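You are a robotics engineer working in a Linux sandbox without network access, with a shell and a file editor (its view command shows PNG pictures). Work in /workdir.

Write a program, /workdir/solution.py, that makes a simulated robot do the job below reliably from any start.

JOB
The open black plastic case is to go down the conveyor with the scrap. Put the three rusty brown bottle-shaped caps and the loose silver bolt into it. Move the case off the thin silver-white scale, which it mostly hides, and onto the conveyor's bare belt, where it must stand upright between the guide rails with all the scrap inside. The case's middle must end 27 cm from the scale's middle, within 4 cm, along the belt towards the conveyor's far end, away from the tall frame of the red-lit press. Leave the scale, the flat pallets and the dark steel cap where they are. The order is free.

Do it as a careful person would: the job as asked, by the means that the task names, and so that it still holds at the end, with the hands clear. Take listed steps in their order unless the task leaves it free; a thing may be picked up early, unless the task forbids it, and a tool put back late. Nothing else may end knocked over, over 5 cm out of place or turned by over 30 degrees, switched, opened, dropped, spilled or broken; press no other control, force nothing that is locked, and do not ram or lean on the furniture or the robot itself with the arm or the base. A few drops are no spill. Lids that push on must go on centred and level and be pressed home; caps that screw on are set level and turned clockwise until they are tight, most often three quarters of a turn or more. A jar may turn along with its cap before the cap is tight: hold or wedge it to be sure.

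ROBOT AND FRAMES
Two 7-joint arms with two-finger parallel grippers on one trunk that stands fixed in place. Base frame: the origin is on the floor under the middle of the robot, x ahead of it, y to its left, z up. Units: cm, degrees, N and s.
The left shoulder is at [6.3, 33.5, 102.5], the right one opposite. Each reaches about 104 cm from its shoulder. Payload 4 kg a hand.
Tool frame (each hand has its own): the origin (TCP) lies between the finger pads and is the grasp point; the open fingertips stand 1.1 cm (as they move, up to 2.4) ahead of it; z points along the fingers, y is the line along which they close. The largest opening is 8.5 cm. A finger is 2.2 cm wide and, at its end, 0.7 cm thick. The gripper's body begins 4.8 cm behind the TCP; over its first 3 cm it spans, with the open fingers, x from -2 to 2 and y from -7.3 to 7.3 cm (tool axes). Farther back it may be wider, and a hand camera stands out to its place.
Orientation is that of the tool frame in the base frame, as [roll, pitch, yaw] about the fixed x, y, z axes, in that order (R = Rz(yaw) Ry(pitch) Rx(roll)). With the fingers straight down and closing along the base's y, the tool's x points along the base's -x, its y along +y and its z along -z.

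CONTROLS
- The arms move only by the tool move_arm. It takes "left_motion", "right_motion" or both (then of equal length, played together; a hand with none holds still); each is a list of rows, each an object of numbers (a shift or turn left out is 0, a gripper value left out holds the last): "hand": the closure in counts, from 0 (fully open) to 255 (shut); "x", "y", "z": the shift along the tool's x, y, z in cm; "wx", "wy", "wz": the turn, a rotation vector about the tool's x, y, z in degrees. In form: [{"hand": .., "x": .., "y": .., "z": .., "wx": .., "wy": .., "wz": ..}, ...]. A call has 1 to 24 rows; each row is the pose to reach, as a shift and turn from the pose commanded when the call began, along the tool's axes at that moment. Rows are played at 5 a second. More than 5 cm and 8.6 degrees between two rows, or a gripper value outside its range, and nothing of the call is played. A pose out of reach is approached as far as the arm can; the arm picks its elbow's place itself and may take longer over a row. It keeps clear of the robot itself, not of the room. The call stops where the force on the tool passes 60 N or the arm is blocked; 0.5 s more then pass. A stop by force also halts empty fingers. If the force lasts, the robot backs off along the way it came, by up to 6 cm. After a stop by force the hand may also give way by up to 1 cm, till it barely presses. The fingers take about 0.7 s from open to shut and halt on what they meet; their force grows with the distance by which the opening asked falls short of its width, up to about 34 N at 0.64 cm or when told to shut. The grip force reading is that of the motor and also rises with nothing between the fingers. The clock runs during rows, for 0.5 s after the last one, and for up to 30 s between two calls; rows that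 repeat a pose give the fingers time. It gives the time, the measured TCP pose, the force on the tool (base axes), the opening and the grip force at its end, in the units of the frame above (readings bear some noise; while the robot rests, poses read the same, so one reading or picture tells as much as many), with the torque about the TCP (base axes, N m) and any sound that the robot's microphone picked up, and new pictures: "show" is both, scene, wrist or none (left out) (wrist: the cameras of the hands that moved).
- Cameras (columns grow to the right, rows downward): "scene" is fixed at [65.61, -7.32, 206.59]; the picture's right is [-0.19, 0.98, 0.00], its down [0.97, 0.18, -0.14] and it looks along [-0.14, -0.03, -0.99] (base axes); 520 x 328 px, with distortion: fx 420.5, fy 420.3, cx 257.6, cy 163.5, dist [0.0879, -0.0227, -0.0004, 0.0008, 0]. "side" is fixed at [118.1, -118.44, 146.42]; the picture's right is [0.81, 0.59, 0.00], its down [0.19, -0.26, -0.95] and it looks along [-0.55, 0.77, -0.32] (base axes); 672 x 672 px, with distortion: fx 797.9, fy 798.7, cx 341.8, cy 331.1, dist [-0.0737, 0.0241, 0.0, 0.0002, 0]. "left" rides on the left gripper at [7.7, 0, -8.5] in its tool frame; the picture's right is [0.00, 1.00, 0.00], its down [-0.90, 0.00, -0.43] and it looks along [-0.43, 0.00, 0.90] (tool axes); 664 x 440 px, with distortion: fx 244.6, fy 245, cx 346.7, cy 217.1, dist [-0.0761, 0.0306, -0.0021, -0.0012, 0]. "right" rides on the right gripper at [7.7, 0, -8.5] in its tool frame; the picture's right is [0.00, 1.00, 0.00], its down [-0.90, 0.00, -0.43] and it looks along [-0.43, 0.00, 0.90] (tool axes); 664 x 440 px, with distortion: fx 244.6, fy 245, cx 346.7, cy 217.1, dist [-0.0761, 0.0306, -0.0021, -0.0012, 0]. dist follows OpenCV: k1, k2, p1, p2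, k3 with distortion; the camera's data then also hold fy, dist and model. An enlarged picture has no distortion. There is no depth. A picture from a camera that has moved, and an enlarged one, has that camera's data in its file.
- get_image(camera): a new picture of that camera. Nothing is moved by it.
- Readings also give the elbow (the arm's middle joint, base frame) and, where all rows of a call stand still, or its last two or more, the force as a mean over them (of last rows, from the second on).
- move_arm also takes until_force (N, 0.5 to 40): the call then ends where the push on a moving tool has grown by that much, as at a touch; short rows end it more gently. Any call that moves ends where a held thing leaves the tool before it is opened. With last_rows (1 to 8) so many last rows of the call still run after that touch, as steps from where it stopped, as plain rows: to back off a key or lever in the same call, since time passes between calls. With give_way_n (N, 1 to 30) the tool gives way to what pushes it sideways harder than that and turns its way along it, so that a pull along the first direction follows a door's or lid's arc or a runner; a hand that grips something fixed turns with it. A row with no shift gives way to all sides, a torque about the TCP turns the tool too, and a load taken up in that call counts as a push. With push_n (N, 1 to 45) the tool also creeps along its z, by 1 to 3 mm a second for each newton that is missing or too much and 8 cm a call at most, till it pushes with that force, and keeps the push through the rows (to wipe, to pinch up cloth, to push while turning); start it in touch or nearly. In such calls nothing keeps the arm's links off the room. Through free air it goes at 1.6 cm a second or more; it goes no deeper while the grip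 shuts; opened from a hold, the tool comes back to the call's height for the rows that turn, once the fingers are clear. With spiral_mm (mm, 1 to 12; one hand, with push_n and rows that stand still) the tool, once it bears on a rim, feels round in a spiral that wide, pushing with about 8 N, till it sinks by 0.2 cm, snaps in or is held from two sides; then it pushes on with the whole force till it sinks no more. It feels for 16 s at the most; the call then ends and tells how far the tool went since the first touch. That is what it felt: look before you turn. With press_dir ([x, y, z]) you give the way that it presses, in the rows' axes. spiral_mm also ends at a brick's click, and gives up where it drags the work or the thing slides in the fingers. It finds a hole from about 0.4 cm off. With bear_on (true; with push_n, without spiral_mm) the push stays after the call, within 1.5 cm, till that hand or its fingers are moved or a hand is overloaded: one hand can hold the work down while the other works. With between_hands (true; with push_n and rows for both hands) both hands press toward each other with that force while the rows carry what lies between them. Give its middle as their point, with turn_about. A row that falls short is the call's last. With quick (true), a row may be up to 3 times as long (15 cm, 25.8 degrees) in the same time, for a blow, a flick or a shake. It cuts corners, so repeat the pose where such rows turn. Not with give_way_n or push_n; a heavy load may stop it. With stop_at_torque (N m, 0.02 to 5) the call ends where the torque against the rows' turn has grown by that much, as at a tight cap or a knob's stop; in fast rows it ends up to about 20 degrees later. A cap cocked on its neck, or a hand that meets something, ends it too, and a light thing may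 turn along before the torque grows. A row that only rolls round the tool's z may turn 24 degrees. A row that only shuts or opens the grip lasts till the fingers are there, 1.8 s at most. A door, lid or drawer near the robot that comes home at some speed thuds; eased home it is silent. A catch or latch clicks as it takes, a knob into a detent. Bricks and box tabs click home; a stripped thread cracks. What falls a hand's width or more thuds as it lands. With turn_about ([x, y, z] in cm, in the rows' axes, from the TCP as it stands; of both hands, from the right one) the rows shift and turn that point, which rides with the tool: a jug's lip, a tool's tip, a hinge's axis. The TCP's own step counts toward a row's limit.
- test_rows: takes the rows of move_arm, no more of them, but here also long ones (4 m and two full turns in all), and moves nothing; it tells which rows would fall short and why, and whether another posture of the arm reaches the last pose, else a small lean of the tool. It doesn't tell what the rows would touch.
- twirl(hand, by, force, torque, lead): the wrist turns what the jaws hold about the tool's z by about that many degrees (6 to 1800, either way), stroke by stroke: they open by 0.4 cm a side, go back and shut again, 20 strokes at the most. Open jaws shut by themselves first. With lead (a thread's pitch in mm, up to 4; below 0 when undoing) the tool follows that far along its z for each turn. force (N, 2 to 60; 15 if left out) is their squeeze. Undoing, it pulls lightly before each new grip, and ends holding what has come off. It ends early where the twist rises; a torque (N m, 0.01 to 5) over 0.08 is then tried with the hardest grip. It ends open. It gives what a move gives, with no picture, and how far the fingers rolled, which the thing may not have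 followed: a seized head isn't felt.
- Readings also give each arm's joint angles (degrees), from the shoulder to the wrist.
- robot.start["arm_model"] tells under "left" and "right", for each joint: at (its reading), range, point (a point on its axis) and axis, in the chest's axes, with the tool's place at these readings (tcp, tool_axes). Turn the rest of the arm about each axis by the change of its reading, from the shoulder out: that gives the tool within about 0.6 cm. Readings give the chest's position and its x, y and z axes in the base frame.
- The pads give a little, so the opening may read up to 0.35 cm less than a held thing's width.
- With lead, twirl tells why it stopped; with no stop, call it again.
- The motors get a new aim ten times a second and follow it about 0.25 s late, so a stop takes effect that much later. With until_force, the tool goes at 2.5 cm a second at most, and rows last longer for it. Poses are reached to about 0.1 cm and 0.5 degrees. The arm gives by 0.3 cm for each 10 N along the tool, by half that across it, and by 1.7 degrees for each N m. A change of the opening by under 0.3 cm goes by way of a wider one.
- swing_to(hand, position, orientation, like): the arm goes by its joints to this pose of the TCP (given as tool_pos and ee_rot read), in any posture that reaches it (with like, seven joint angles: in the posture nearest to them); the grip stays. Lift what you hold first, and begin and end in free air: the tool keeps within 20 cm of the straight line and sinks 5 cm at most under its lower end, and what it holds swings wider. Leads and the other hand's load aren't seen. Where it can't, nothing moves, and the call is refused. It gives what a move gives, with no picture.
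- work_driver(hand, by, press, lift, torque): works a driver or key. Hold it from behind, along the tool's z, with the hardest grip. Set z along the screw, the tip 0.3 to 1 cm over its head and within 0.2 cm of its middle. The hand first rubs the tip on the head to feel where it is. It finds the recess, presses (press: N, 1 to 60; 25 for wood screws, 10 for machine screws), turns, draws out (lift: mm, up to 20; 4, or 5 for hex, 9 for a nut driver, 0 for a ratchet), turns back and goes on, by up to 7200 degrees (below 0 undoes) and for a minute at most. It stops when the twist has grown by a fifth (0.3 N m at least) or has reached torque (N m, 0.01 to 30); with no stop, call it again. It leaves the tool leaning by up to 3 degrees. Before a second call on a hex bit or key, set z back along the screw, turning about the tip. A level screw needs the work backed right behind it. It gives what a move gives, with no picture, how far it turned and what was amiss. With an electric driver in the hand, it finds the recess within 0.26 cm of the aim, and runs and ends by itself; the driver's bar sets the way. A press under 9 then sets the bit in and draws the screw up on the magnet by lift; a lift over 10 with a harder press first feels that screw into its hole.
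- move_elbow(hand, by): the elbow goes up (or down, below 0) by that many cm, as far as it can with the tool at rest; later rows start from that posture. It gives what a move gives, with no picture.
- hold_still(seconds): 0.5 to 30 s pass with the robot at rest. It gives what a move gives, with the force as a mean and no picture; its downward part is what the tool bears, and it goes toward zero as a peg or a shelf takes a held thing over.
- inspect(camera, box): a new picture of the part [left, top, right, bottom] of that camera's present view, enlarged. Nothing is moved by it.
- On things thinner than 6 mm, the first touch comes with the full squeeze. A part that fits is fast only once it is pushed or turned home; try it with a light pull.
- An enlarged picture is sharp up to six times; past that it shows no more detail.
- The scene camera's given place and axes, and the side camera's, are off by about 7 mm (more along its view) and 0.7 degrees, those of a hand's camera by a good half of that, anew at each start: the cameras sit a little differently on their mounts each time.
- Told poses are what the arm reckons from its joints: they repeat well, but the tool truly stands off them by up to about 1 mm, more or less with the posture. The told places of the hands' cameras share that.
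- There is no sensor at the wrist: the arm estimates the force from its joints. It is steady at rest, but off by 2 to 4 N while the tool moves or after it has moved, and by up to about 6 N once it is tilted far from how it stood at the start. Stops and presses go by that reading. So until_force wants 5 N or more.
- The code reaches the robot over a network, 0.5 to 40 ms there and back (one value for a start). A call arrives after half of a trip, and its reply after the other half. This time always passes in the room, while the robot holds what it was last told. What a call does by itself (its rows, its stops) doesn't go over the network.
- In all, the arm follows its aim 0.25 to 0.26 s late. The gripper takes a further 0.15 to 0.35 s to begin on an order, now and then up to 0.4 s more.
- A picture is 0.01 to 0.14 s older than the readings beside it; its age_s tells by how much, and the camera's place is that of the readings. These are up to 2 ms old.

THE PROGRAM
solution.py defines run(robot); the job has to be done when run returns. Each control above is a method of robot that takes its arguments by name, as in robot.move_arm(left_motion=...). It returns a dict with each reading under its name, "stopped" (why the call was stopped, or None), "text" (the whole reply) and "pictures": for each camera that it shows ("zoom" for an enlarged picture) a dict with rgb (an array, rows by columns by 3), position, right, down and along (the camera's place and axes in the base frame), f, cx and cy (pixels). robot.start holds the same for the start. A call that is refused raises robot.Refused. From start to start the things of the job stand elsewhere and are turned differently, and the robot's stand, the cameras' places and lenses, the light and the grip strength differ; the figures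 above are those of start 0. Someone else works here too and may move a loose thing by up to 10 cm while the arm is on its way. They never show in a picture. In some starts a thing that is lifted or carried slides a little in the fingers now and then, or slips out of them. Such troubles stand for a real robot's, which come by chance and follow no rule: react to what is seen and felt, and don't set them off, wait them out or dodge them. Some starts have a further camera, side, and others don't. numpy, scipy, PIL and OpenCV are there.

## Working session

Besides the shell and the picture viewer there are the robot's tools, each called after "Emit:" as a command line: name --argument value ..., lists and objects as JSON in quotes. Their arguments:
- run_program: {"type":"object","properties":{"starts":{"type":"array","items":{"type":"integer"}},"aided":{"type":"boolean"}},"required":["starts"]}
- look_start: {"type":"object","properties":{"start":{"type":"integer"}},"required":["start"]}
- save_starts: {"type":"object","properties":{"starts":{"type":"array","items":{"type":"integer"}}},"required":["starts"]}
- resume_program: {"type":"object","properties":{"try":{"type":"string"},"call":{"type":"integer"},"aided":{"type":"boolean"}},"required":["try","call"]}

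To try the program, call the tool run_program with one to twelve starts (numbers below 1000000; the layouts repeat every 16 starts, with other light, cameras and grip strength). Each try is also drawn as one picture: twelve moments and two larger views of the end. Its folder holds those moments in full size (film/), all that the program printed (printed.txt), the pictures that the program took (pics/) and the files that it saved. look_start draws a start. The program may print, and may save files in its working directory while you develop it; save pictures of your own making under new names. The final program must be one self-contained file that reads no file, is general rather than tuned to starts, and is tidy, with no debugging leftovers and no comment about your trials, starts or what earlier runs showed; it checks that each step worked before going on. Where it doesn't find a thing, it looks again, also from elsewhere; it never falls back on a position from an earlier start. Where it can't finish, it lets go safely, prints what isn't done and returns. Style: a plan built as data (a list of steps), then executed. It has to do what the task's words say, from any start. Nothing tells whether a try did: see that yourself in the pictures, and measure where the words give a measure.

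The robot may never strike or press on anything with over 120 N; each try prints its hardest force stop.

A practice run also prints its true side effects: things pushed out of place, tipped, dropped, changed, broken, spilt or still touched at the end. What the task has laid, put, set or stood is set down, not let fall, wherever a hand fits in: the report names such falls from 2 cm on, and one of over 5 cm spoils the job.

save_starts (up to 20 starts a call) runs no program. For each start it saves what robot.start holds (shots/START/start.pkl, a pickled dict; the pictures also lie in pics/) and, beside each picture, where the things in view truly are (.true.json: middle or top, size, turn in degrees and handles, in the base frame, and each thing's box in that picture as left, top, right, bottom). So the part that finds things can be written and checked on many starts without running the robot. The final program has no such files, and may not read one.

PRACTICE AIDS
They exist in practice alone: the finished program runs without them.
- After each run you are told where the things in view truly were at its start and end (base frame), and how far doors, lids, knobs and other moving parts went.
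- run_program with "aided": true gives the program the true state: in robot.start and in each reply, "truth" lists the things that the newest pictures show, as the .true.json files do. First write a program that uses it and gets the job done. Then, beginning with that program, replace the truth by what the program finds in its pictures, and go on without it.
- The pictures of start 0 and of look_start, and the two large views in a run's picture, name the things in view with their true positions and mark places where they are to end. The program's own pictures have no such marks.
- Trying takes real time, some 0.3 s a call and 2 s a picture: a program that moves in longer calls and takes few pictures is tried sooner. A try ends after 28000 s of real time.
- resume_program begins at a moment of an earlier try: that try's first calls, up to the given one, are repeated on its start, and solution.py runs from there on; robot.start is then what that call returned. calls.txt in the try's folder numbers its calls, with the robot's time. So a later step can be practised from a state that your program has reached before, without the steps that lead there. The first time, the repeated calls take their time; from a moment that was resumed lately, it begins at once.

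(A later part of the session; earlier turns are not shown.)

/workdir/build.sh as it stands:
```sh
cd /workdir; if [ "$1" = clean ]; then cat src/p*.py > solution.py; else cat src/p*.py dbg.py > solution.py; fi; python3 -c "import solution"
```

```bash
cd /workdir && cat src/p7*.py
```

```text
# ---------------------------------------------------------------- choosing grips and planning

DETOUR, HOPELESS = 4.0, 100.0


@dataclass
class Grip:
    """A way to take hold of a part or of the case: the fingers come at it opened and shut on its width."""
    arm: Arm
    pose: np.ndarray
    opening: float
    width: float
    cost: float
    slanting: bool = False

    def backed_off(self, by):
        return self.pose + np.r_[by * way_up(self.pose, self.slanting), 0, 0, 0]


@dataclass
class Step:
    """One step of the plan: "stow" a part (by the wall at spot), "shift" it to a spot, or "move case" to a spot."""
    action: str
    part: Part = None
    spot: Place = None


def crowding(gaps, wanted):
    """The cost of passing things this closely."""
    return np.where(gaps < 0.25, np.inf, 5 * np.maximum(wanted - gaps, 0) ** 2)


def way_up(poses, slanting):
    """The hand's way out of each pose for each cm of height: straight up, or back along the fingers."""
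    fingers = tool_axes(poses)[..., 2]
    return np.where(np.asarray(slanting, bool)[..., None], fingers / fingers[..., 2:], UP)


def approach_cost(world, poses, balls, level, slanting=False, wanted=1.5):
    """The cost of lowering balls of the tool frame to each pose, over a surface at the given level."""
    centres, ways, gaps = carried(poses, balls[0]), way_up(poses, slanting)[:, None], np.full(len(poses), np.inf)
    for up in (0, 1.2, 2.5, 3.7, 5, 6.2, 8, 10, 13):
        free = gaps > 0.25
        if free.any():
            gaps[free] = np.minimum(gaps[free], (world.distance(centres[free] + up * ways[free], level) - balls[1]).min(1))
    return crowding(gaps, wanted)


def reach_cost(arm, poses):
    strain = arm.strain(poses)
    return np.where(strain > 0, np.inf, 0.15 * np.maximum(strain + 3, 0))


def ways_to_hold(part, yaw):
    """Rows of spin, pitch, roll, the aim's shift along and up, how far the fingers reach past it, width, opening, cost."""
    if part.standing:
        rows = grid(yaw + np.arange(0, 360, 15), (-24, -12, 0, 10, 18, 26, 34, 42), [0], [0], span(0.8, 0.8), [1.7],
                    [2 * CAP_RADIUS], (6.6, 5.2))
        return np.c_[rows, abs(rows[:, 1] - 6) / 20 + 1.5 * (rows[:, 4] + 0.8) + 0.4 * (6.6 - rows[:, 7])]
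    askew = np.r_[span(24, 12), 180 + span(24, 12)]
    if part.kind == "bolt":
        across = grid(askew, range(-30, 51, 10), span(9, 9), span(1.2, 1.2), [0], [0.65], [2 * BOLT_RADIUS], (3.6, 2.6))
        by_ends = grid((-101, -90, -79, 79, 90, 101), range(-35, 50, 7), [0], [0], [0], [0.65], [2 * BOLT_HALF], (OPEN, 7.4))
    else:
        across = grid(askew, span(40, 10), span(27, 9), [-1.1], [0], [1.5], [2 * CAP_RADIUS], (6.2, 5.2))
        by_ends = grid((-90, 90), span(42, 7), [0], [0], [0], [1.3], [CAP_HEIGHT], [OPEN])
    across = across[across[:, 7] - across[:, 6] > 1.4 + abs(wrap(across[:, 0], 90)) / 25]
    rows = np.r_[across, by_ends]
    turn, pitch, roll, along, _, _, width, opening = rows.T
    costs = abs(pitch) / 20 + abs(roll) / 7 + abs(wrap(turn, 90)) / 12 + 0.7 * abs(along) + 0.5 * (2.7 + width - opening) ** 2
    costs[len(across):] += 4
    return np.c_[turn + part.place.yaw, rows[:, 1:], costs]


def part_grips(world, arm, part):
    """The arm's cheapest grip on the part for each way of holding it, the cheapest first."""
    ways, world = ways_to_hold(part, world.belt.yaw), world.without(part)
    along, up, bite, width, opening, costs = ways[:, 3:].T
    poses = np.c_[part.middle + np.outer(along, part.place.axes[:, 0]) + np.outer(up, UP), ways[:, :3]]
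    axes = tool_axes(poses)
    poses[:, :3] -= (fingertip(width) - bite)[:, None] * axes[:, :, 2]
    lowest = np.min([poses[:, 2] + fingertip(w) * axes[:, 2, 2] - (w / 2 + 0.7) * abs(axes[:, 2, 1]) - 1.05 * abs(axes[:, 2, 0])
                     for w in (width, opening)], 0)
    between = UP - axes[:, 2:, 1] * axes[:, :, 1]
    poses[:, :3] += np.maximum(part.at[2] + 0.15 - lowest, 0)[:, None] * between / between[:, 2:]
    costs += reach_cost(arm, poses) + reach_cost(arm, raised(poses, HOVER))
    for missed in world.missed_grips:
        costs += 2 * np.exp(-(length(carried(poses, 8 * BALL) - carried(missed, 8 * BALL)).max(1) / 4) ** 2)
    centres, radii = part.balls()
    slanting = (abs(world.belt.into(centres)[:, 0]) + radii).max() > RAIL_X - RAIL_RADIUS - 1.2
    if slanting:
        path = centres + np.arange(2, 9)[:, None, None, None] * way_up(poses, True)[:, None]
        costs += crowding((world.rail_distance(path) - radii).min((0, 2)) + 0.3, 1.0)
    for gape in np.unique(opening):
        chosen = (opening == gape) & np.isfinite(costs)
        if chosen.any():
            costs[chosen] += approach_cost(world, poses[chosen], hand_balls(gape), part.at[2], slanting)
    grips = {}
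    for index in np.argsort(costs)[:np.isfinite(costs).sum()]:
        hold = *poses[index, 4:], up[index], width[index]
        grips.setdefault(hold, Grip(arm, poses[index], opening[index], width[index], costs[index], slanting))
    return list(grips.values())


def as_held(part, grip):
    """The part as it sits once the fingers have shut on it and lined it up."""
    return replace(part, place=part.place.moved(yaw=wrap(grip.pose[3] - part.place.yaw, 90)))


def held_balls(part, grip):
    centres, radii = as_held(part, grip).balls()
    return (centres - grip.pose[:3]) @ tool_axes(grip.pose), radii


def case_spots(world, wall=None):
    """Places on the case's floor, and a cost that keeps its middle free and the load near the wall it is carried by."""
    local = grid(span(7, 1), span(8, 1), [WALL])
    spots, costs = world.case.out(local), 0.25 * np.maximum(6.5 - length(local[:, :2]), 0)
    return spots, costs + (0.15 * abs(wall.into(spots)[:, 1]) if wall else 0)


def belt_spots(world, near, reach):
    """Places on the bare belt around a point, and a cost for their distance from it."""
    spots = world.belt.out(grid(span(8, 2), world.belt.into(near)[1] + span(reach, 2), [0]))
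    spots = spots[[world.support(spot) == BELT_Z for spot in spots]]
    return spots, 0.1 * length((spots - near)[:, :2])


def best_release(world, part, grip, spots):
    """The cheapest way to set the gripped part down on one of the spots: its cost, the pose and the part there."""
    (points, costs), world = spots, world.without(part)
    index, spin = grid(range(len(points)), world.case.yaw + np.arange(0, 360, 15)).T
    if not len(index):
        return np.inf, None, None
    points, costs = points[index.astype(int)], costs[index.astype(int)]
    offsets = Rotation.from_rotvec((spin - grip.pose[3])[:, None] * UP, degrees=True).apply(grip.pose[:3] - part.at)
    poses = np.c_[points + offsets, spin, np.tile(grip.pose[4:], (len(spin), 1))]
    rise = CASE_HEIGHT + 1 if world.in_case(points[0]) else HOVER
    costs = costs + reach_cost(grip.arm, poses) + reach_cost(grip.arm, raised(poses, rise))
    costs += abs(wrap(spin - grip.pose[3])) / 300
    centres, radii = held_balls(part, grip)
    checks = (lambda p: crowding((world.distance(carried(p, centres), points[0, 2]) - radii).min(1), 1.2),
              lambda p: approach_cost(world, p, hand_balls(min(grip.width + LET_GO, OPEN)), points[0, 2]))
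    best = np.inf, None, None
    order = np.argsort(costs)[:np.isfinite(costs).sum()]
    for chunk in np.array_split(order, len(order) // 500 + 1):
        for check in checks:
            chunk = chunk[costs[chunk] < best[0]]
            if len(chunk):
                costs[chunk] += check(poses[chunk])
        if len(chunk) and costs[chunk].min() < best[0]:
            pick = chunk[costs[chunk].argmin()]
            place = Place(points[pick], as_held(part, grip).place.yaw + spin[pick] - grip.pose[3])
            best = costs[pick], poses[pick], replace(part, place=place)
    return best


def best_transfer(world, arms, part, spots):
    """The grip with which the part gets to one of the spots most easily, with the whole cost, or None."""
    best = None
    for grip in sorted((grip for arm in arms for grip in part_grips(world, arm, part)), key=lambda grip: grip.cost):
        if best and grip.cost + 0.6 > best.cost:
            break
        cost = grip.cost + best_release(world, part, grip, spots)[0]
        if cost < (best.cost if best else np.inf):
            best = replace(grip, cost=cost)
    return best


def carry_route(world, part, grip, start, end):
    """Poses that take the held part to above the end: low and by the belt's middle, where a fall does least harm."""
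    belt, world = world.belt, world.without(part)
    (x, y, up), (_, end_y, _) = belt.into([start[:3], end[:3]])
    onward = np.sign(end_y - y) * np.clip(abs(end_y - y) - 26, 0, 9)
    inward = np.r_[belt.out([np.clip(x, -2, 2), y + onward, up]), start[3:]]
    corners = [start] + [inward] * int(abs(x) > 4 and abs(end_y - y) > 12) + [raised(end, start[2] - end[2])]
    poses = np.r_[[start], grip.arm.route(corners, 2.5)]
    (centres, radii), hand = held_balls(part, grip), hand_balls(grip.width)
    points = np.concatenate([carried(poses, hand[0]), carried(poses, centres), carried(poses, centres) - part.slack * UP], 1)
    radii, rises = np.r_[hand[1] + 0.7, radii, radii], np.arange(0.0, 22.0)
    gaps = np.array([(world.distance(points + rise * UP) - radii).min(1) for rise in rises])
    needed = ((gaps < 1.3) * (rises[:, None] + 1)).max(0)
    poses[:, 2] += np.maximum.accumulate(np.maximum(needed, np.r_[needed[1:], 0]))
    return [*poses, at_least(end, poses[-1, 2])]


def case_goal(world):
    """Where the case is to stand: along the belt from the scale, and clear of the belt's edges."""
    x, y, _ = world.belt.into(world.scale.at)
    room = BELT_HALF - CASE_HALF[0] - 1.1
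    return world.belt.moved(np.clip(x, -room, room), y + GOAL_DISTANCE + 0.3)


def case_arrived(world):
    case, goal = world.case, case_goal(world)
    return length(case.at - goal.at) < 1.8 and abs(wrap(case.yaw - goal.yaw)) < 8 and length(case.tilt) < 2


def case_poses(case, spot, pose):
    """The tool's poses that lift the case, gripped at pose, carry it over to the spot and set it down."""
    down = as_pose(spot.out(case.into(pose[:3])), spot.axes @ case.axes.T @ tool_axes(pose))
    down[3] = pose[3] + wrap(down[3] - pose[3])
    lifted = raised(pose, CASE_LIFT)
    return np.array([lifted, at_least(down, lifted[2]), down])


def best_case_grip(world, arms, spot):
    """The cheapest grip on a plain wall's middle by which one arm can carry the case to the spot, or None."""
    grips, case, rim = [], world.case, CASE_HALF - WALL / 2
    centres, radii = hand_balls(WALL_OPENING)
    for arm in arms:
        for x, y, along in ((-rim[0], 0, 90), (rim[0], 0, 90), (0, rim[1], 0)):
            for flip, pitch in grid((0, 180), range(-20, 31, 10)):
                pose = as_pose(case.out([x, y, CASE_HEIGHT - WALL_BITE]), case.axes @ tool_axes([0, 0, 0, along + flip, pitch, 0]))
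                lifted, over, down = case_poses(case, spot, pose)
                cost = abs(pitch) / 20 + reach_cost(arm, np.r_[[pose, down], np.linspace(lifted, over, 7)]).max() + abs(y) / 4
                cost += crowding((world.distance(carried(pose, centres), case=False) - radii).min(), 1.0)
                grips.append(Grip(arm, pose, WALL_OPENING, WALL, cost))
    return min((grip for grip in grips if np.isfinite(grip.cost)), key=lambda grip: grip.cost, default=None)


def in_the_way(case, part, spot):
    """Whether the case would come near the part on its way to the spot."""
    centres, radii = part.balls()
    passes_over = (centres[:, 2] + radii).max() < case.at[2] + 0.2
    shares = [1] if passes_over else np.linspace(0.1, 1, 10)
    places = [Place(case.at + share * (spot.at - case.at), case.yaw + share * wrap(spot.yaw - case.yaw)) for share in shares]
    gaps = [(outline_distance(place.into(centres), CASE_HALF) - radii).min() for place in [case] + places]
    return min(gaps[1:]) < np.clip(gaps[0] - 0.1, 0.2, 1.5)


def relay(world, arms, part):
    """The cost and the steps of stowing the part by way of a spot on the belt, where it is gripped anew."""
    best, middle = (HOPELESS, []), world.belt.into(world.case.at)[1]
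    for y in (22, -22, 27, -27, 32):
        spots = belt_spots(world, world.belt.out([0, middle + y, 0]), 2)
        grip = best_transfer(world, arms, part, spots)
        if grip and grip.cost + DETOUR + 2 < best[0]:
            there = best_release(world, part, grip, spots)[2]
            onward = best_transfer(world.without(part), arms, there, case_spots(world))
            if onward and grip.cost + onward.cost + DETOUR < best[0]:
                best = grip.cost + onward.cost + DETOUR, [Step("shift", part, there.place), Step("stow", part)]
    return best


def stowing(world, arms, part):
    """The cost and the steps of stowing the part with the case where it is, once the other scrap is gone."""
    world = replace(world, loose=[part])
    if length(world.case.tilt) > 2:
        return HOPELESS, []
    grip = best_transfer(world, arms, part, case_spots(world))
    direct = (grip.cost, [Step("stow", part)]) if grip else (HOPELESS, [])
    return direct if direct[0] < 2 * DETOUR else min(direct, relay(world, arms, part), key=lambda entry: entry[0])


def schedule(world, arms, route):
    """The cost and the steps of taking the case along the route, each part being stowed at its easiest stop.

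    The heavy caps go in as late as they can, so that the case is light to carry; the bolt needs room and goes in early.
    """
    stops = [world] + [world.with_case_at(spot) for spot in route]
    carries = [best_case_grip(replace(stop, loose=[]), arms, spot) for stop, spot in zip(stops, route)]
    last = next((index for index, grip in enumerate(carries) if not grip), len(route))
    jobs, total = [[] for _ in stops], DETOUR * len(route)
    for part in world.loose:
        latest = next((index for index in range(last) if in_the_way(stops[index].case, part, route[index])), last)
        options = [(*stowing(stop, arms, part), index) for index, stop in enumerate(stops[:latest + 1])]
        cost, steps, index = min(options, key=lambda option: option[0] + option[2] * (1 if part.kind == "bolt" else -2))
        among_others = best_transfer(stops[index], arms, part, case_spots(stops[index]))
        jobs[index].append(((among_others.cost if among_others else HOPELESS) - cost - (part.kind == "bolt"), steps))
        total, last = total + cost, last if steps else latest
    plan = []
    for index in range(last + 1):
        steps = [step for _, steps in sorted(jobs[index], key=lambda job: job[0]) for step in steps]
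        if index < last:
            wall = Place(carries[index].pose[:3], carries[index].pose[3])
            steps = [replace(step, spot=step.spot or wall) for step in steps] + [Step("move case", spot=route[index])]
        plan += steps
    return total + HOPELESS * (last < len(route)), plan


def make_plan(world, arms):
    """The steps that are left. Where the case itself bars the way to a part, it is parked aside for a while."""
    goal = case_goal(world)
    best = schedule(world, arms, [] if case_arrived(world) else [goal])
    for parking in (goal.moved(y=y) for y in (9, 12, -3)):
        if best[0] > 2 * DETOUR + 2 * len(world.loose) and all(
                abs(parking.into(pallet.at)[1]) > CASE_HALF[1] + PALLET_HALF[1] + 1.5 for pallet in world.pallets):
            best = min(best, schedule(world, arms, [parking, goal]), key=lambda entry: entry[0])
    return best[1]
```

```bash
cd /workdir && cat src/p8*.py; cat dbg.py fault.py
```

```text
# ---------------------------------------------------------------- doing the job

class Job:
    def __init__(self, robot):
        self.robot, self.world = robot, None
        self.arms = [Arm(robot, "left"), Arm(robot, "right")]
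        self.busy = None
        self.held = None

    def use(self, arm):
        """Gives the belt over to this arm, or to none; the one that had it goes to rest."""
        if self.busy and self.busy is not arm:
            self.busy.move(at_least(self.busy.pose, FREE_HEIGHT), self.busy.rest)
        self.busy = arm

    def travel(self, arm, pose):
        """Goes up clear of everything and over to the place above the pose."""
        self.use(arm)
        arm.move(at_least(arm.pose, FREE_HEIGHT), at_least(pose, FREE_HEIGHT))

    # Looking

    def look_at(self, point, arms=None, pitch=17, height=41, held=None):
        """A picture of the belt around a point, from above it and clear of the fingers, or None."""
        spins, pitches, heights = grid(span(90, 15), np.arange(-19, 54, 4), (height, height - 5)).T
        poses = np.c_[np.zeros((len(spins), 3)), self.world.belt.yaw + spins, pitches, 0 * spins]
        if self.world.belt.into([0, 0, 0])[0] > 0:
            poses[:, 3] += 180
        sights = tool_axes(poses) @ CAMERA_AXES @ [0, -0.17, 1]
        poses[:, :3] = [*point[:2], BELT_Z] + sights * (heights / sights[:, 2])[:, None] - tool_axes(poses) @ CAMERA_AT
        costs = abs(pitches - pitch) + 0.4 * abs(spins) + height - heights
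        options = [(costs + reach_cost(arm, poses) + 0.1 * length(point - arm.shoulder) + 2 * (arm is not self.busy), arm)
                   for arm in arms or self.arms]
        costs, arm = min(options, key=lambda option: option[0].min())
        if not np.isfinite(costs.min()):
            return None
        self.travel(arm, poses[costs.argmin()])
        return arm.view(held)

    def look_along(self, start, offsets, pitch=17):
        """Pictures from over the belt's middle line, at these distances along it from a place."""
        belt = self.world.belt
        views = [self.look_at(belt.out([0, belt.into(start.at)[1] + y, 0]), pitch=pitch) for y in offsets]
        return [view for view in views if view]

    def get_ready(self):
        """Calibrates the hand cameras, and finds the belt and the case roughly in the scene picture."""
        for arm in self.arms:
            arm.grip(OPEN)
            arm.unfold()
            arm.calibrate()
        self.busy, found = None, []
        for reply in (self.robot.start, self.robot.get_image(camera="scene")):
            scene = View(reply["pictures"]["scene"])
            belt, belt_score = find_belt(scene)
            case, case_score = spot_case(scene, belt)
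            found.append((belt_score + case_score, World(belt, case)))
        score, world = max(found, key=lambda entry: entry[0])
        if score < 1:
            raise Setback("the case wasn't found on the conveyor")
        self.world = world

    def find_case(self, arms=None, held=None):
        """Looks down into the case, from several places if need be, updates its place and gives the view."""
        for y in (0, 0, -12, 0, 12, 0, -26, 0, 26, 0):
            view = self.look_at(self.world.case.out([0, y, 0]), arms, held=held)
            case = view and fit_case(view, self.world.case)
            if case:
                overhead = length((case.at - self.world.case.out([0, y, 0]))[:2]) < 4
                self.world = self.world.with_case_at(case)
                if overhead:
                    return view
        raise Setback("the case isn't to be seen upright on the belt")

    def look_into_case(self, arms=None, held=None):
        """Updates the case's place and what is in it, and gives the view."""
        view = self.find_case(arms, held)
        self.world.stowed = find_stowed_caps(view, self.world) + find_stowed_bolt(view, self.world)
        return view

    def case_stayed(self, arm, held=None):
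        """Tells from its rim whether the case stands where it stood; in doubt the hand looks from higher up."""
        pose, before = arm.pose, self.world.case
        case, clarity = refined(CASE_RIM, [arm.view(held)], before)
        if clarity < 0.4 or length(case.at - before.at) > 0.7:
            self.look_into_case([arm], held)
            if length(self.world.case.at - before.at) > 0.7:
                return False
            arm.move(pose)
        return True

    def get_bearings(self, views):
        """Turns the belt's frame away from the press, whose pallets queue up to the case, and finds the scale."""
        world = self.world
        world.belt = refit_belt(views, world.belt, 4)[0]
        if min((world.case.into(pallet.at)[1] for pallet in find_pallets(views, world)), key=abs, default=-1) > 0:
            world.belt, world.case = world.belt.moved(yaw=180), world.case.moved(yaw=180)
        beyond = max(views, key=lambda view: world.belt.into(view.origin)[1])
        under_case = world.case.level_at(BELT_Z)
        scale, clarity = locate(SCALE_END, [beyond.masked(surfaces(beyond, world) == BELT_Z)], under_case, 6, 13)
        world.scale = scale if clarity > 0.8 else under_case

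    def survey(self):
        """Looks into the case and over the belt, and from more places as long as scrap is missing."""
        views = [self.look_into_case()]
        views += self.look_along(self.world.case, (-23, 23))
        if self.world.scale is None:
            self.get_bearings(views)
        scale = self.world.scale
        rest = [y for y in (-24, 48) if all(abs(scale.into(view.origin)[1] - y) > 14 for view in views)]
        for stations, pitch in ((rest, 17), (range(80, -60, -26), 29), (range(-36, 70, 26), 5)):
            views += self.look_along(scale, stations, pitch)
            self.take_stock(views)
            if not self.missing():
                break

    def take_stock(self, views):
        world = self.world
        world.belt = refit_belt(views, world.belt, 0.6)[0]
        if abs(world.scale.into(world.case.at)[1]) > CASE_HALF[1] + SCALE_HALF[1]:
            above = min(views, key=lambda view: length(view.origin - world.scale.at))
            above = above.masked(surfaces(above, replace(world, scale=None)) == BELT_Z)
            scale, clarity = locate(SCALE_TOP, [above], world.scale, 5, 12, span(4, 2))
            world.scale = scale if clarity > 0.5 else world.scale
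        world.pallets = find_pallets(views, world)
        world.others = find_caps(views, world, olive, STEEL_SHAPES)
        world.loose = find_caps(views, world)[:CAP_COUNT]
        bolt = "bolt" in self.missing() and find_bolt(views, world)
        if bolt:
            (world.stowed if world.in_case(bolt.at) else world.loose).append(bolt)

    def missing(self):
        """The kinds of the parts that are neither in the case nor to be seen outside it."""
        kinds = [part.kind for part in self.world.loose + self.world.stowed]
        return ["cap"] * (CAP_COUNT - kinds.count("cap")) + ["bolt"] * (1 - kinds.count("bolt"))

    def sight(self, view, part):
        """Updates the part's place from a view that shows it well, and tells whether it may still be there."""
        rays = np.linspace(part.balls()[0], view.origin, 100)
        if (self.world.rail_distance(rays).min(0) < 0.3).mean() > 0.3 or view.slant(part.middle) > 1.2:
            return True
        if part.kind == "bolt":
            seen = find_bolt([view], self.world, part.at, (15, 15))
        else:
            rest = [other for other in self.world.loose if other is not part and other.kind == "cap"]
            caps = [cap for cap in find_caps([view], self.world) if length(cap.at - part.at) < 13
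                    and all(length(cap.at - other.at) > 2 for other in rest)]
            seen = min(caps, key=lambda cap: length(cap.at - part.at), default=None)
        if seen:
            part.place, part.standing = seen.place, seen.standing
        return seen is not None

    # Handling the scrap

    def reach_for(self, part, spots):
        """Brings an open hand just over the part, following it if it has been moved, and gives the grip."""
        for _ in range(6):
            grip = best_transfer(self.world, self.arms, part, spots())
            if not grip:
                raise Setback(f"no hand can get at the {part.kind} and take it where it is to go")
            arm, was = grip.arm, replace(part)
            self.travel(arm, grip.backed_off(FREE_HEIGHT - grip.pose[2]))
            arm.grip(OPEN)
            self.sight(arm.view(), part)
            if part.near(was):
                arm.grip(grip.opening)
                if arm.feel(part.followed(was, grip.backed_off(HOVER))):
                    self.world.missed_grips.append(grip.pose)
                    raise Setback(f"the hand met something on its way down to the {part.kind}")
                if not self.sight(arm.view(), part):
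                    self.world.empty_spots.append(part.at)
                    raise Setback(f"the {part.kind} isn't where it was seen")
                if part.near(was):
                    return replace(grip, pose=part.followed(was, grip.pose))
        raise Setback(f"the {part.kind} is seen in another place at every look")

    def pick_up(self, part, spots):
        grip = self.reach_for(part, spots)
        arm = grip.arm
        caught = arm.feel(grip.pose, step=0.4) < 0.5 and -0.45 < arm.grip(0) - grip.width < 1.1
        if caught:
            self.held = part, grip
        else:
            self.world.missed_grips.append(grip.pose)
            arm.grip(grip.opening)
        arm.move(grip.backed_off(3.5 if caught and not grip.slanting else 8), step=1.0)
        if not caught:
            raise Setback(f"the fingers didn't get hold of the {part.kind}")
        return grip

    def lower_onto(self, part, grip, spots):
        """Carries the held part to the best of the spots, feels its way down, and gives its place there."""
        arm, held = grip.arm, held_balls(part, grip)

        def check_hold():
            if not arm.holding:
                raise Setback(f"the {part.kind} slipped from the fingers")

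        for _ in range(5):
            check_hold()
            _, pose, there = best_release(self.world, part, grip, spots())
            if pose is None:
                break
            into_case = self.world.in_case(there.at)
            above = raised(pose, CASE_HEIGHT + part.slack + 1 if into_case else 3.5)
            arm.move(*carry_route(self.world, part, grip, arm.pose, above), step=3.0)
            check_hold()
            if into_case and not self.case_stayed(arm, held):
                continue
            for height, step in ((1.5, 0.5), (-0.4, 0.25)):
                short = arm.feel(raised(pose, height), step=step)
                check_hold()
            by_the_neck = part.standing and arm.opening < grip.width - 0.45
            if short < EARLY_TOUCH + 1.5 * by_the_neck:
                return there.place
            self.world.others.append(there)
            self.look_into_case([arm], held)
        raise Setback(f"there is no room to set the {part.kind} down")

    def transfer(self, part, spots):
        """Picks the part up, sets it down on the best of the spots, and gives the arm that did it."""
        grip = self.pick_up(part, spots)
        arm, part.place = grip.arm, self.lower_onto(part, grip, spots)
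        self.held, self.world = None, self.world.without(part)
        (self.world.stowed if self.world.in_case(part.at) else self.world.loose).append(part)
        arm.grip(min(max(grip.width, arm.opening) + LET_GO, OPEN))
        arm.move(at_least(arm.pose, FREE_HEIGHT), step=2.0)
        arm.grip(OPEN)
        return arm

    def stow(self, step):
        arm = self.transfer(step.part, lambda: case_spots(self.world, step.spot))
        count = len(self.world.stowed)
        self.look_into_case([arm])
        if len(self.world.stowed) < count:
            raise Setback(f"the {step.part.kind} isn't to be seen in the case")

    def shift(self, step):
        self.transfer(step.part, lambda: belt_spots(self.world, step.spot.at, 2))

    # Handling the case

    def check_way(self, spot):
        """Makes sure that no scrap has come to lie where the case is to go."""
        for view in self.look_along(spot, [0]) if self.world.loose else []:
            for part in self.world.loose:
                if self.sight(view, part) and in_the_way(self.world.case, part, spot):
                    raise Setback(f"a {part.kind} is in the case's way")

    def grip_case(self, spot):
        for _ in range(4):
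            grip = best_case_grip(self.world, self.arms, spot)
            if not grip:
                raise Setback("no arm can carry the case to its goal")
            self.travel(grip.arm, grip.backed_off(8))
            if self.case_stayed(grip.arm):
                grip.arm.grip(grip.opening)
                if grip.arm.feel(grip.pose) > 0.5 or abs(grip.arm.grip(0) - WALL) > 0.3:
                    raise Setback("the fingers didn't get hold of the case's wall")
                return grip
        raise Setback("the case is seen in another place at every look")

    def move_case(self, step):
        self.check_way(step.spot)
        grip = self.grip_case(step.spot)
        arm, case = grip.arm, self.world.case
        lifted, over, down = case_poses(case, step.spot, grip.pose)
        try:
            arm.move(raised(lifted, -CASE_LIFT / 2), step=0.7)
            sagging = arm.opening > WALL + 0.25
            arm.move(*raised(np.array([lifted, over]), -CASE_LIFT / 2 * sagging), step=1.5)
            if arm.feel(raised(down, -0.3), force=12, step=0.3) > CASE_LIFT:
                raise Setback("the case met something before it was down")
        except Setback:
            self.world = self.world.with_case_at(Place(case.at + (arm.pose - grip.pose)[:3] * [1, 1, 0], case.yaw))
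            raise
        self.world = self.world.with_case_at(step.spot)
        arm.grip(grip.opening)
        arm.move(at_least(arm.pose, FREE_HEIGHT), step=2.0)
        arm.grip(OPEN)
        self.look_into_case()
        if length(self.world.case.at - step.spot.at) > 1.8:
            raise Setback("the case doesn't stand where it was to be set down")

    # The whole

    def let_go(self):
        """Sets down what the busy hand holds, on a free spot or else where it is, and lifts the open hand clear."""
        arm, held, self.held = self.busy, self.held, None
        if arm is None:
            return
        if arm.holding:
            if held:
                self.lower_onto(*held, lambda: belt_spots(self.world, held[0].at, 24))
            else:
                arm.feel(raised(arm.pose, BELT_Z + 2 - arm.pose[2]), force=12)
        if arm.pose[2] < FREE_HEIGHT - 1:
            arm.grip(np.clip(arm.opening + LET_GO, 2.0, OPEN))
            arm.follow([at_least(arm.pose, FREE_HEIGHT)], 2.0)
        arm.grip(OPEN)

    def left_undone(self):
        if self.world is None:
            return ["nothing was moved"]
        notes = [f"a {part.kind} is still outside the case" for part in self.world.loose]
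        notes += [f"a {kind} wasn't found" for kind in self.missing()]
        return notes + ([] if case_arrived(self.world) else ["the case isn't at its goal"])


def run(robot):
    job = Job(robot)
    actions = {"stow": job.stow, "shift": job.shift, "move case": job.move_case}
    for _ in range(ROUNDS):
        try:
            job.let_go()
            if job.world is None:
                job.get_ready()
            job.survey()
            plan = make_plan(job.world, job.arms)
            if not plan:
                break
            for step in plan:
                actions[step.action](step)
        except Setback as setback:
            print(f"Looking again: {setback}")
    try:
        job.let_go()
        job.use(None)
    except Setback as setback:
        print(f"The hand isn't back at rest: {setback}")
    undone = job.left_undone()
    print("Not done: " + "; ".join(undone) if undone else "Done: the case stands at its goal with all the scrap in it.")


# ---- development wrapper (not part of the final program)
import pickle as _pk, time as _tm
np.set_printoptions(precision=2, suppress=True, linewidth=220)
_LOG = []; _TXT = []; _SNAP = []; _TR = {}
def _say(*a): _TXT.append(' '.join(str(x) for x in a))
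def _ps(p): return f"{p.kind}{'|' if p.standing else '_'}{p.at.round(1)}{wrap(p.place.yaw):.0f}"
class _Rec:
    def __init__(s, r): s.r = r; s.start = r.start; s.Refused = r.Refused
    def __getattr__(s, n):
        def f(**k):
            try: o = getattr(s.r, n)(**k)
            except s.Refused as e:
                _LOG.append((n, k, str(e))); _say('  REFUSED', n, e); raise
            _LOG.append((n, k, dict(o)))
            if n in ('move_arm', 'swing_to'):
                h = k.get('hand') or ('left' if 'left_motion' in k else 'right')
                _say(f"    #{len(_LOG)} {n} {h} t={o['t']} rows={len(k.get(h+'_motion',[]))} uf={k.get('until_force')} p={o[h+'_tool_pos']} F={o[h+'_force']} w={o[h+'_grip_width']}/{o[h+'_grip_force']} q={np.round(o[h+'_joint angles']).astype(int).tolist()}", ('STOP ' + o['stopped'][:110]) if o['stopped'] else '', [l for l in o['text'].split('\n') if 'sound' in l or 'heard' in l] or '')
            else: _say(f"    #{len(_LOG)} {n} {k}")
            for t in o.get('truth', []) or []:
                if 'conveyor' in t['name'] or 'button' in t['name']: continue
                key = (t['name'], tuple(t['centre']), t['tilt'])
                if key not in _TR: _TR[key] = 1; _say('      true', t['name'], t['centre'], t['yaw'], t['tilt'])
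            return o
        return f
def _trace(owner, name, fmt, snap=False):
    g = owner if isinstance(owner, dict) else None
    f = g[name] if g else getattr(owner, name)
    def w(*a, **k):
        t = _tm.process_time(); o = f(*a, **k); _say(f'  {name} ({_tm.process_time()-t:.1f}s)', fmt(o, *a)); return o
    if g: g[name] = w
    else: setattr(owner, name, w)
_G = globals()
_trace(_G, 'make_plan', lambda o, *a: [(s.action, s.part and _ps(s.part)) for s in o])
_trace(_G, 'mount_error', lambda o, *a: o)
_trace(_G, 'locate', lambda o, ol, *a: f"{[k for k,v in _G.items() if v is ol][0]} {o[0].at} {o[0].yaw:.1f} score {o[1]:.2f}")
_trace(_G, 'bolt_sightings', lambda o, *a: [(round(s, 2), _ps(p)) for s, p in o[:4]])
_trace(_G, 'find_stowed_caps', lambda o, *a: [_ps(p) for p in o])
_trace(_G, 'best_case_grip', lambda o, *a: o and f"{o.arm.side} {o.pose} {o.cost:.2f}")
_trace(Job, 'take_stock', lambda o, j, *a: f"loose {[_ps(p) for p in j.world.loose]} stowed {[_ps(p) for p in j.world.stowed]} others {[_ps(p) for p in j.world.others]} pallets {[p.at[:2].round(1).tolist() for p in j.world.pallets]}")
_rf = refined
def refined(ol, views, rough):
    o = _rf(ol, views, rough)
    if ol is CASE_RIM: _say(f"  case_in_place (0.0s) {o[1] > .4} {o[0].at - rough.at} {o[1]:.2f}")
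    return o
_trace(Job, 'sight', lambda o, j, v, p, *a: f"{o} {_ps(p)}")
_trace(Job, 'reach_for', lambda o, *a: f"{o.arm.side} {o.pose} open {o.opening} cost {o.cost:.2f}")
_run = run; _print = print
def print(*a): _say('>>', *a); _print(*[str(x)[:150] for x in a])
def run(robot):
    if robot.start['t'] > 1:
        _print('resumed; keys', [k for k in robot.start if 'left' not in k and 'right' not in k], list(robot.start['pictures']))
        s = dict(robot.start); s.update(robot.move_arm(left_motion=[{'hand': 0}] * 5, right_motion=[{'hand': 0}] * 5))
        s['pictures'] = {c: robot.get_image(camera=c)['pictures'][c] for c in ('left', 'right', 'scene')}
        s.setdefault('arm_model', {h: {'point': [[6.3, y, 0], [6.3, y, 0]]} for h, y in (('left', 33.5), ('right', -33.5))})
        robot.start = s
    try: _run(_Rec(robot))
    finally:
        open('trace.txt', 'w').write('\n'.join(_TXT) + '\n')
        def pack(o):
            if isinstance(o, str): return o
            o = dict(o); o['pictures'] = {c: dict(p, rgb=cv2.imencode('.png', p['rgb'])[1]) for c, p in o['pictures'].items()}; return o
        _pk.dump((pack(robot.start), [(n, k, pack(o)) for n, k, o in _LOG]), open('log.pkl', 'wb'))

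# ---- practice only: the wrapper lets go of a load on purpose, to test the recovery
class _Faulty:
    def __init__(s, r, kind):
        s.r, s.start, s.Refused, s.kind, s.last = r, r.start, r.Refused, kind, r.start
        s.rng = np.random.default_rng(int(r.start['pictures']['scene']['rgb'].sum())); s.left = 1 if kind == 'case' else 2
    def __getattr__(s, n): return getattr(s.r, n)
    def move_arm(s, **k):
        h = 'left' if 'left_motion' in k else 'right'; rows = k[h + '_motion']; w = s.last[h + '_grip_width']
        held = s.last[h + '_grip_force'] > 6 and w > .15 and len(rows) > 9 and 'until_force' not in k
        if s.left and held and (w < .8) == (s.kind == 'case') and (s.kind == 'case' or s.rng.random() < .5):
            s.left -= 1; n = int(len(rows) * s.rng.uniform(*((.35, .8) if s.kind == 'case' else (.2, .9))))
            s.r.move_arm(**{h + '_motion': rows[:n]}); s.r.move_arm(**{h + '_motion': [{'hand': int(255 * max(0, 1 - (w + 2.5) / 8.5))}] * 2})
            s.last = dict(s.r.move_arm(**{h + '_motion': [{'z': -1.5 * i} for i in range(1, 4)]}), stopped=f'TEST drop in row {n} of {len(rows)}, width {w}')
        else: s.last = s.r.move_arm(**k)
        return s.last
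_run2 = run
def run(robot): _run2(_Faulty(robot, _KIND))
```

```bash
cd /workdir && sh build.sh && cat tr.sh odd.py slides.py ed.py && tail -3 solution.py | cut -c1-100
```

```text
# tr.sh run [from] [to]  : condensed trace
grep -v -e get_image -e 'true parts' -e 'true stock' runs/$1/trace.txt | sed -e 's/ move_arm//; s/ uf=None//; s/ q=\[[^]]*\]//; s/, /,/g; s/  */ /g; s/ (0\.[0-9]s)//' | awk -v a=${2:-0} -v b=${3:-9999} '/^ #/{n=substr($1,2)+0} n>=a&&n<=b' | cut -c1-${4:-230}
# odd.py RUNGLOB : one line per try with anomalies
import sys,glob,re
for f in sorted(glob.glob(f'/workdir/runs/{sys.argv[1]}/trace.txt')):
    T=open(f).read()
    ci=[float(x) for x in re.findall(r'CASE_INSIDE.*score (\S+)',T)]; cp=re.findall(r'case_in_place \S+ (\w+) .* (\S+)\n',T)
    F=[max(abs(float(x)) for x in m.split(',')) for m in re.findall(r' F=\[([^]]*)\]',T)]
    tilt=[int(x) for x in re.findall(r'true left reject bin.* (\d+)\n',T)]
    print(f.split('/')[-2],f"inside {min(ci):.2f} rim {min(float(c[1]) for c in cp):.2f} moved {sum(c[0]=='False' for c in cp)} F {max(F):.0f} tilt {max(tilt,default=-1)} sightF {len(re.findall(r'sight .* False',T))} short {T.count('short')}",re.findall(r'SCALE_\w+.*score (\S+)',T))
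from tl import *
# how far held caps sank in the fingers, from aided logs
for s,L in surveys(sys.argv[1]):
    out=[]; cur=None
    for n,k,o in L.calls:
        if n!='move_arm' or isinstance(o,str): continue
        h='left' if 'left_motion' in k else 'right'; p=np.array(o[h+'_tool_pos'])
        if o[h+'_grip_force']>6 and o[h+'_grip_width']>1.2:
            c=[t for t in o.get('truth',[]) if 'rusty' in t['name'] and length(np.array(t['centre'])-p)<7]
            if c:
                c=min(c,key=lambda t:length(np.array(t['centre'])[:2]-p[:2])); d=p[2]-c['centre'][2]
                if cur is None: cur=[d,d,0,o[h+'_grip_force']]; out.append(cur)
                cur[1]=max(cur[1],d); cur[2]=max(cur[2],c['tilt'])
        else: cur=None
    print(s,' '.join(f"{b-a:.1f}/{t}" for a,b,t,f in out),end=' | ')
def edit(name,*pairs):
    name=[f for f in __import__('glob').glob('/workdir/src/*.py')+__import__('glob').glob('/workdir/*.py') if f.split('/')[-1].startswith(name)][0]
    s=open(name).read()
    for p in pairs:
        if len(p)==2:
            assert p[0] in s,(name,p[0]); s=s.replace(*p)
        else:
            a=s.index(p[0]); b=s.index(p[1],a) if p[1] else len(s); s=s[:a]+p[2]+s[b:]
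    open(name,'w').write(s)
            if isinstance(o, str): return o
            o = dict(o); o['pictures'] = {c: dict(p, rgb=cv2.imencode('.png', p['rgb'])[1]) for c, p
        _pk.dump((pack(robot.start), [(n, k, pack(o)) for n, k, o in _LOG]), open('log.pkl', 'wb'))
```

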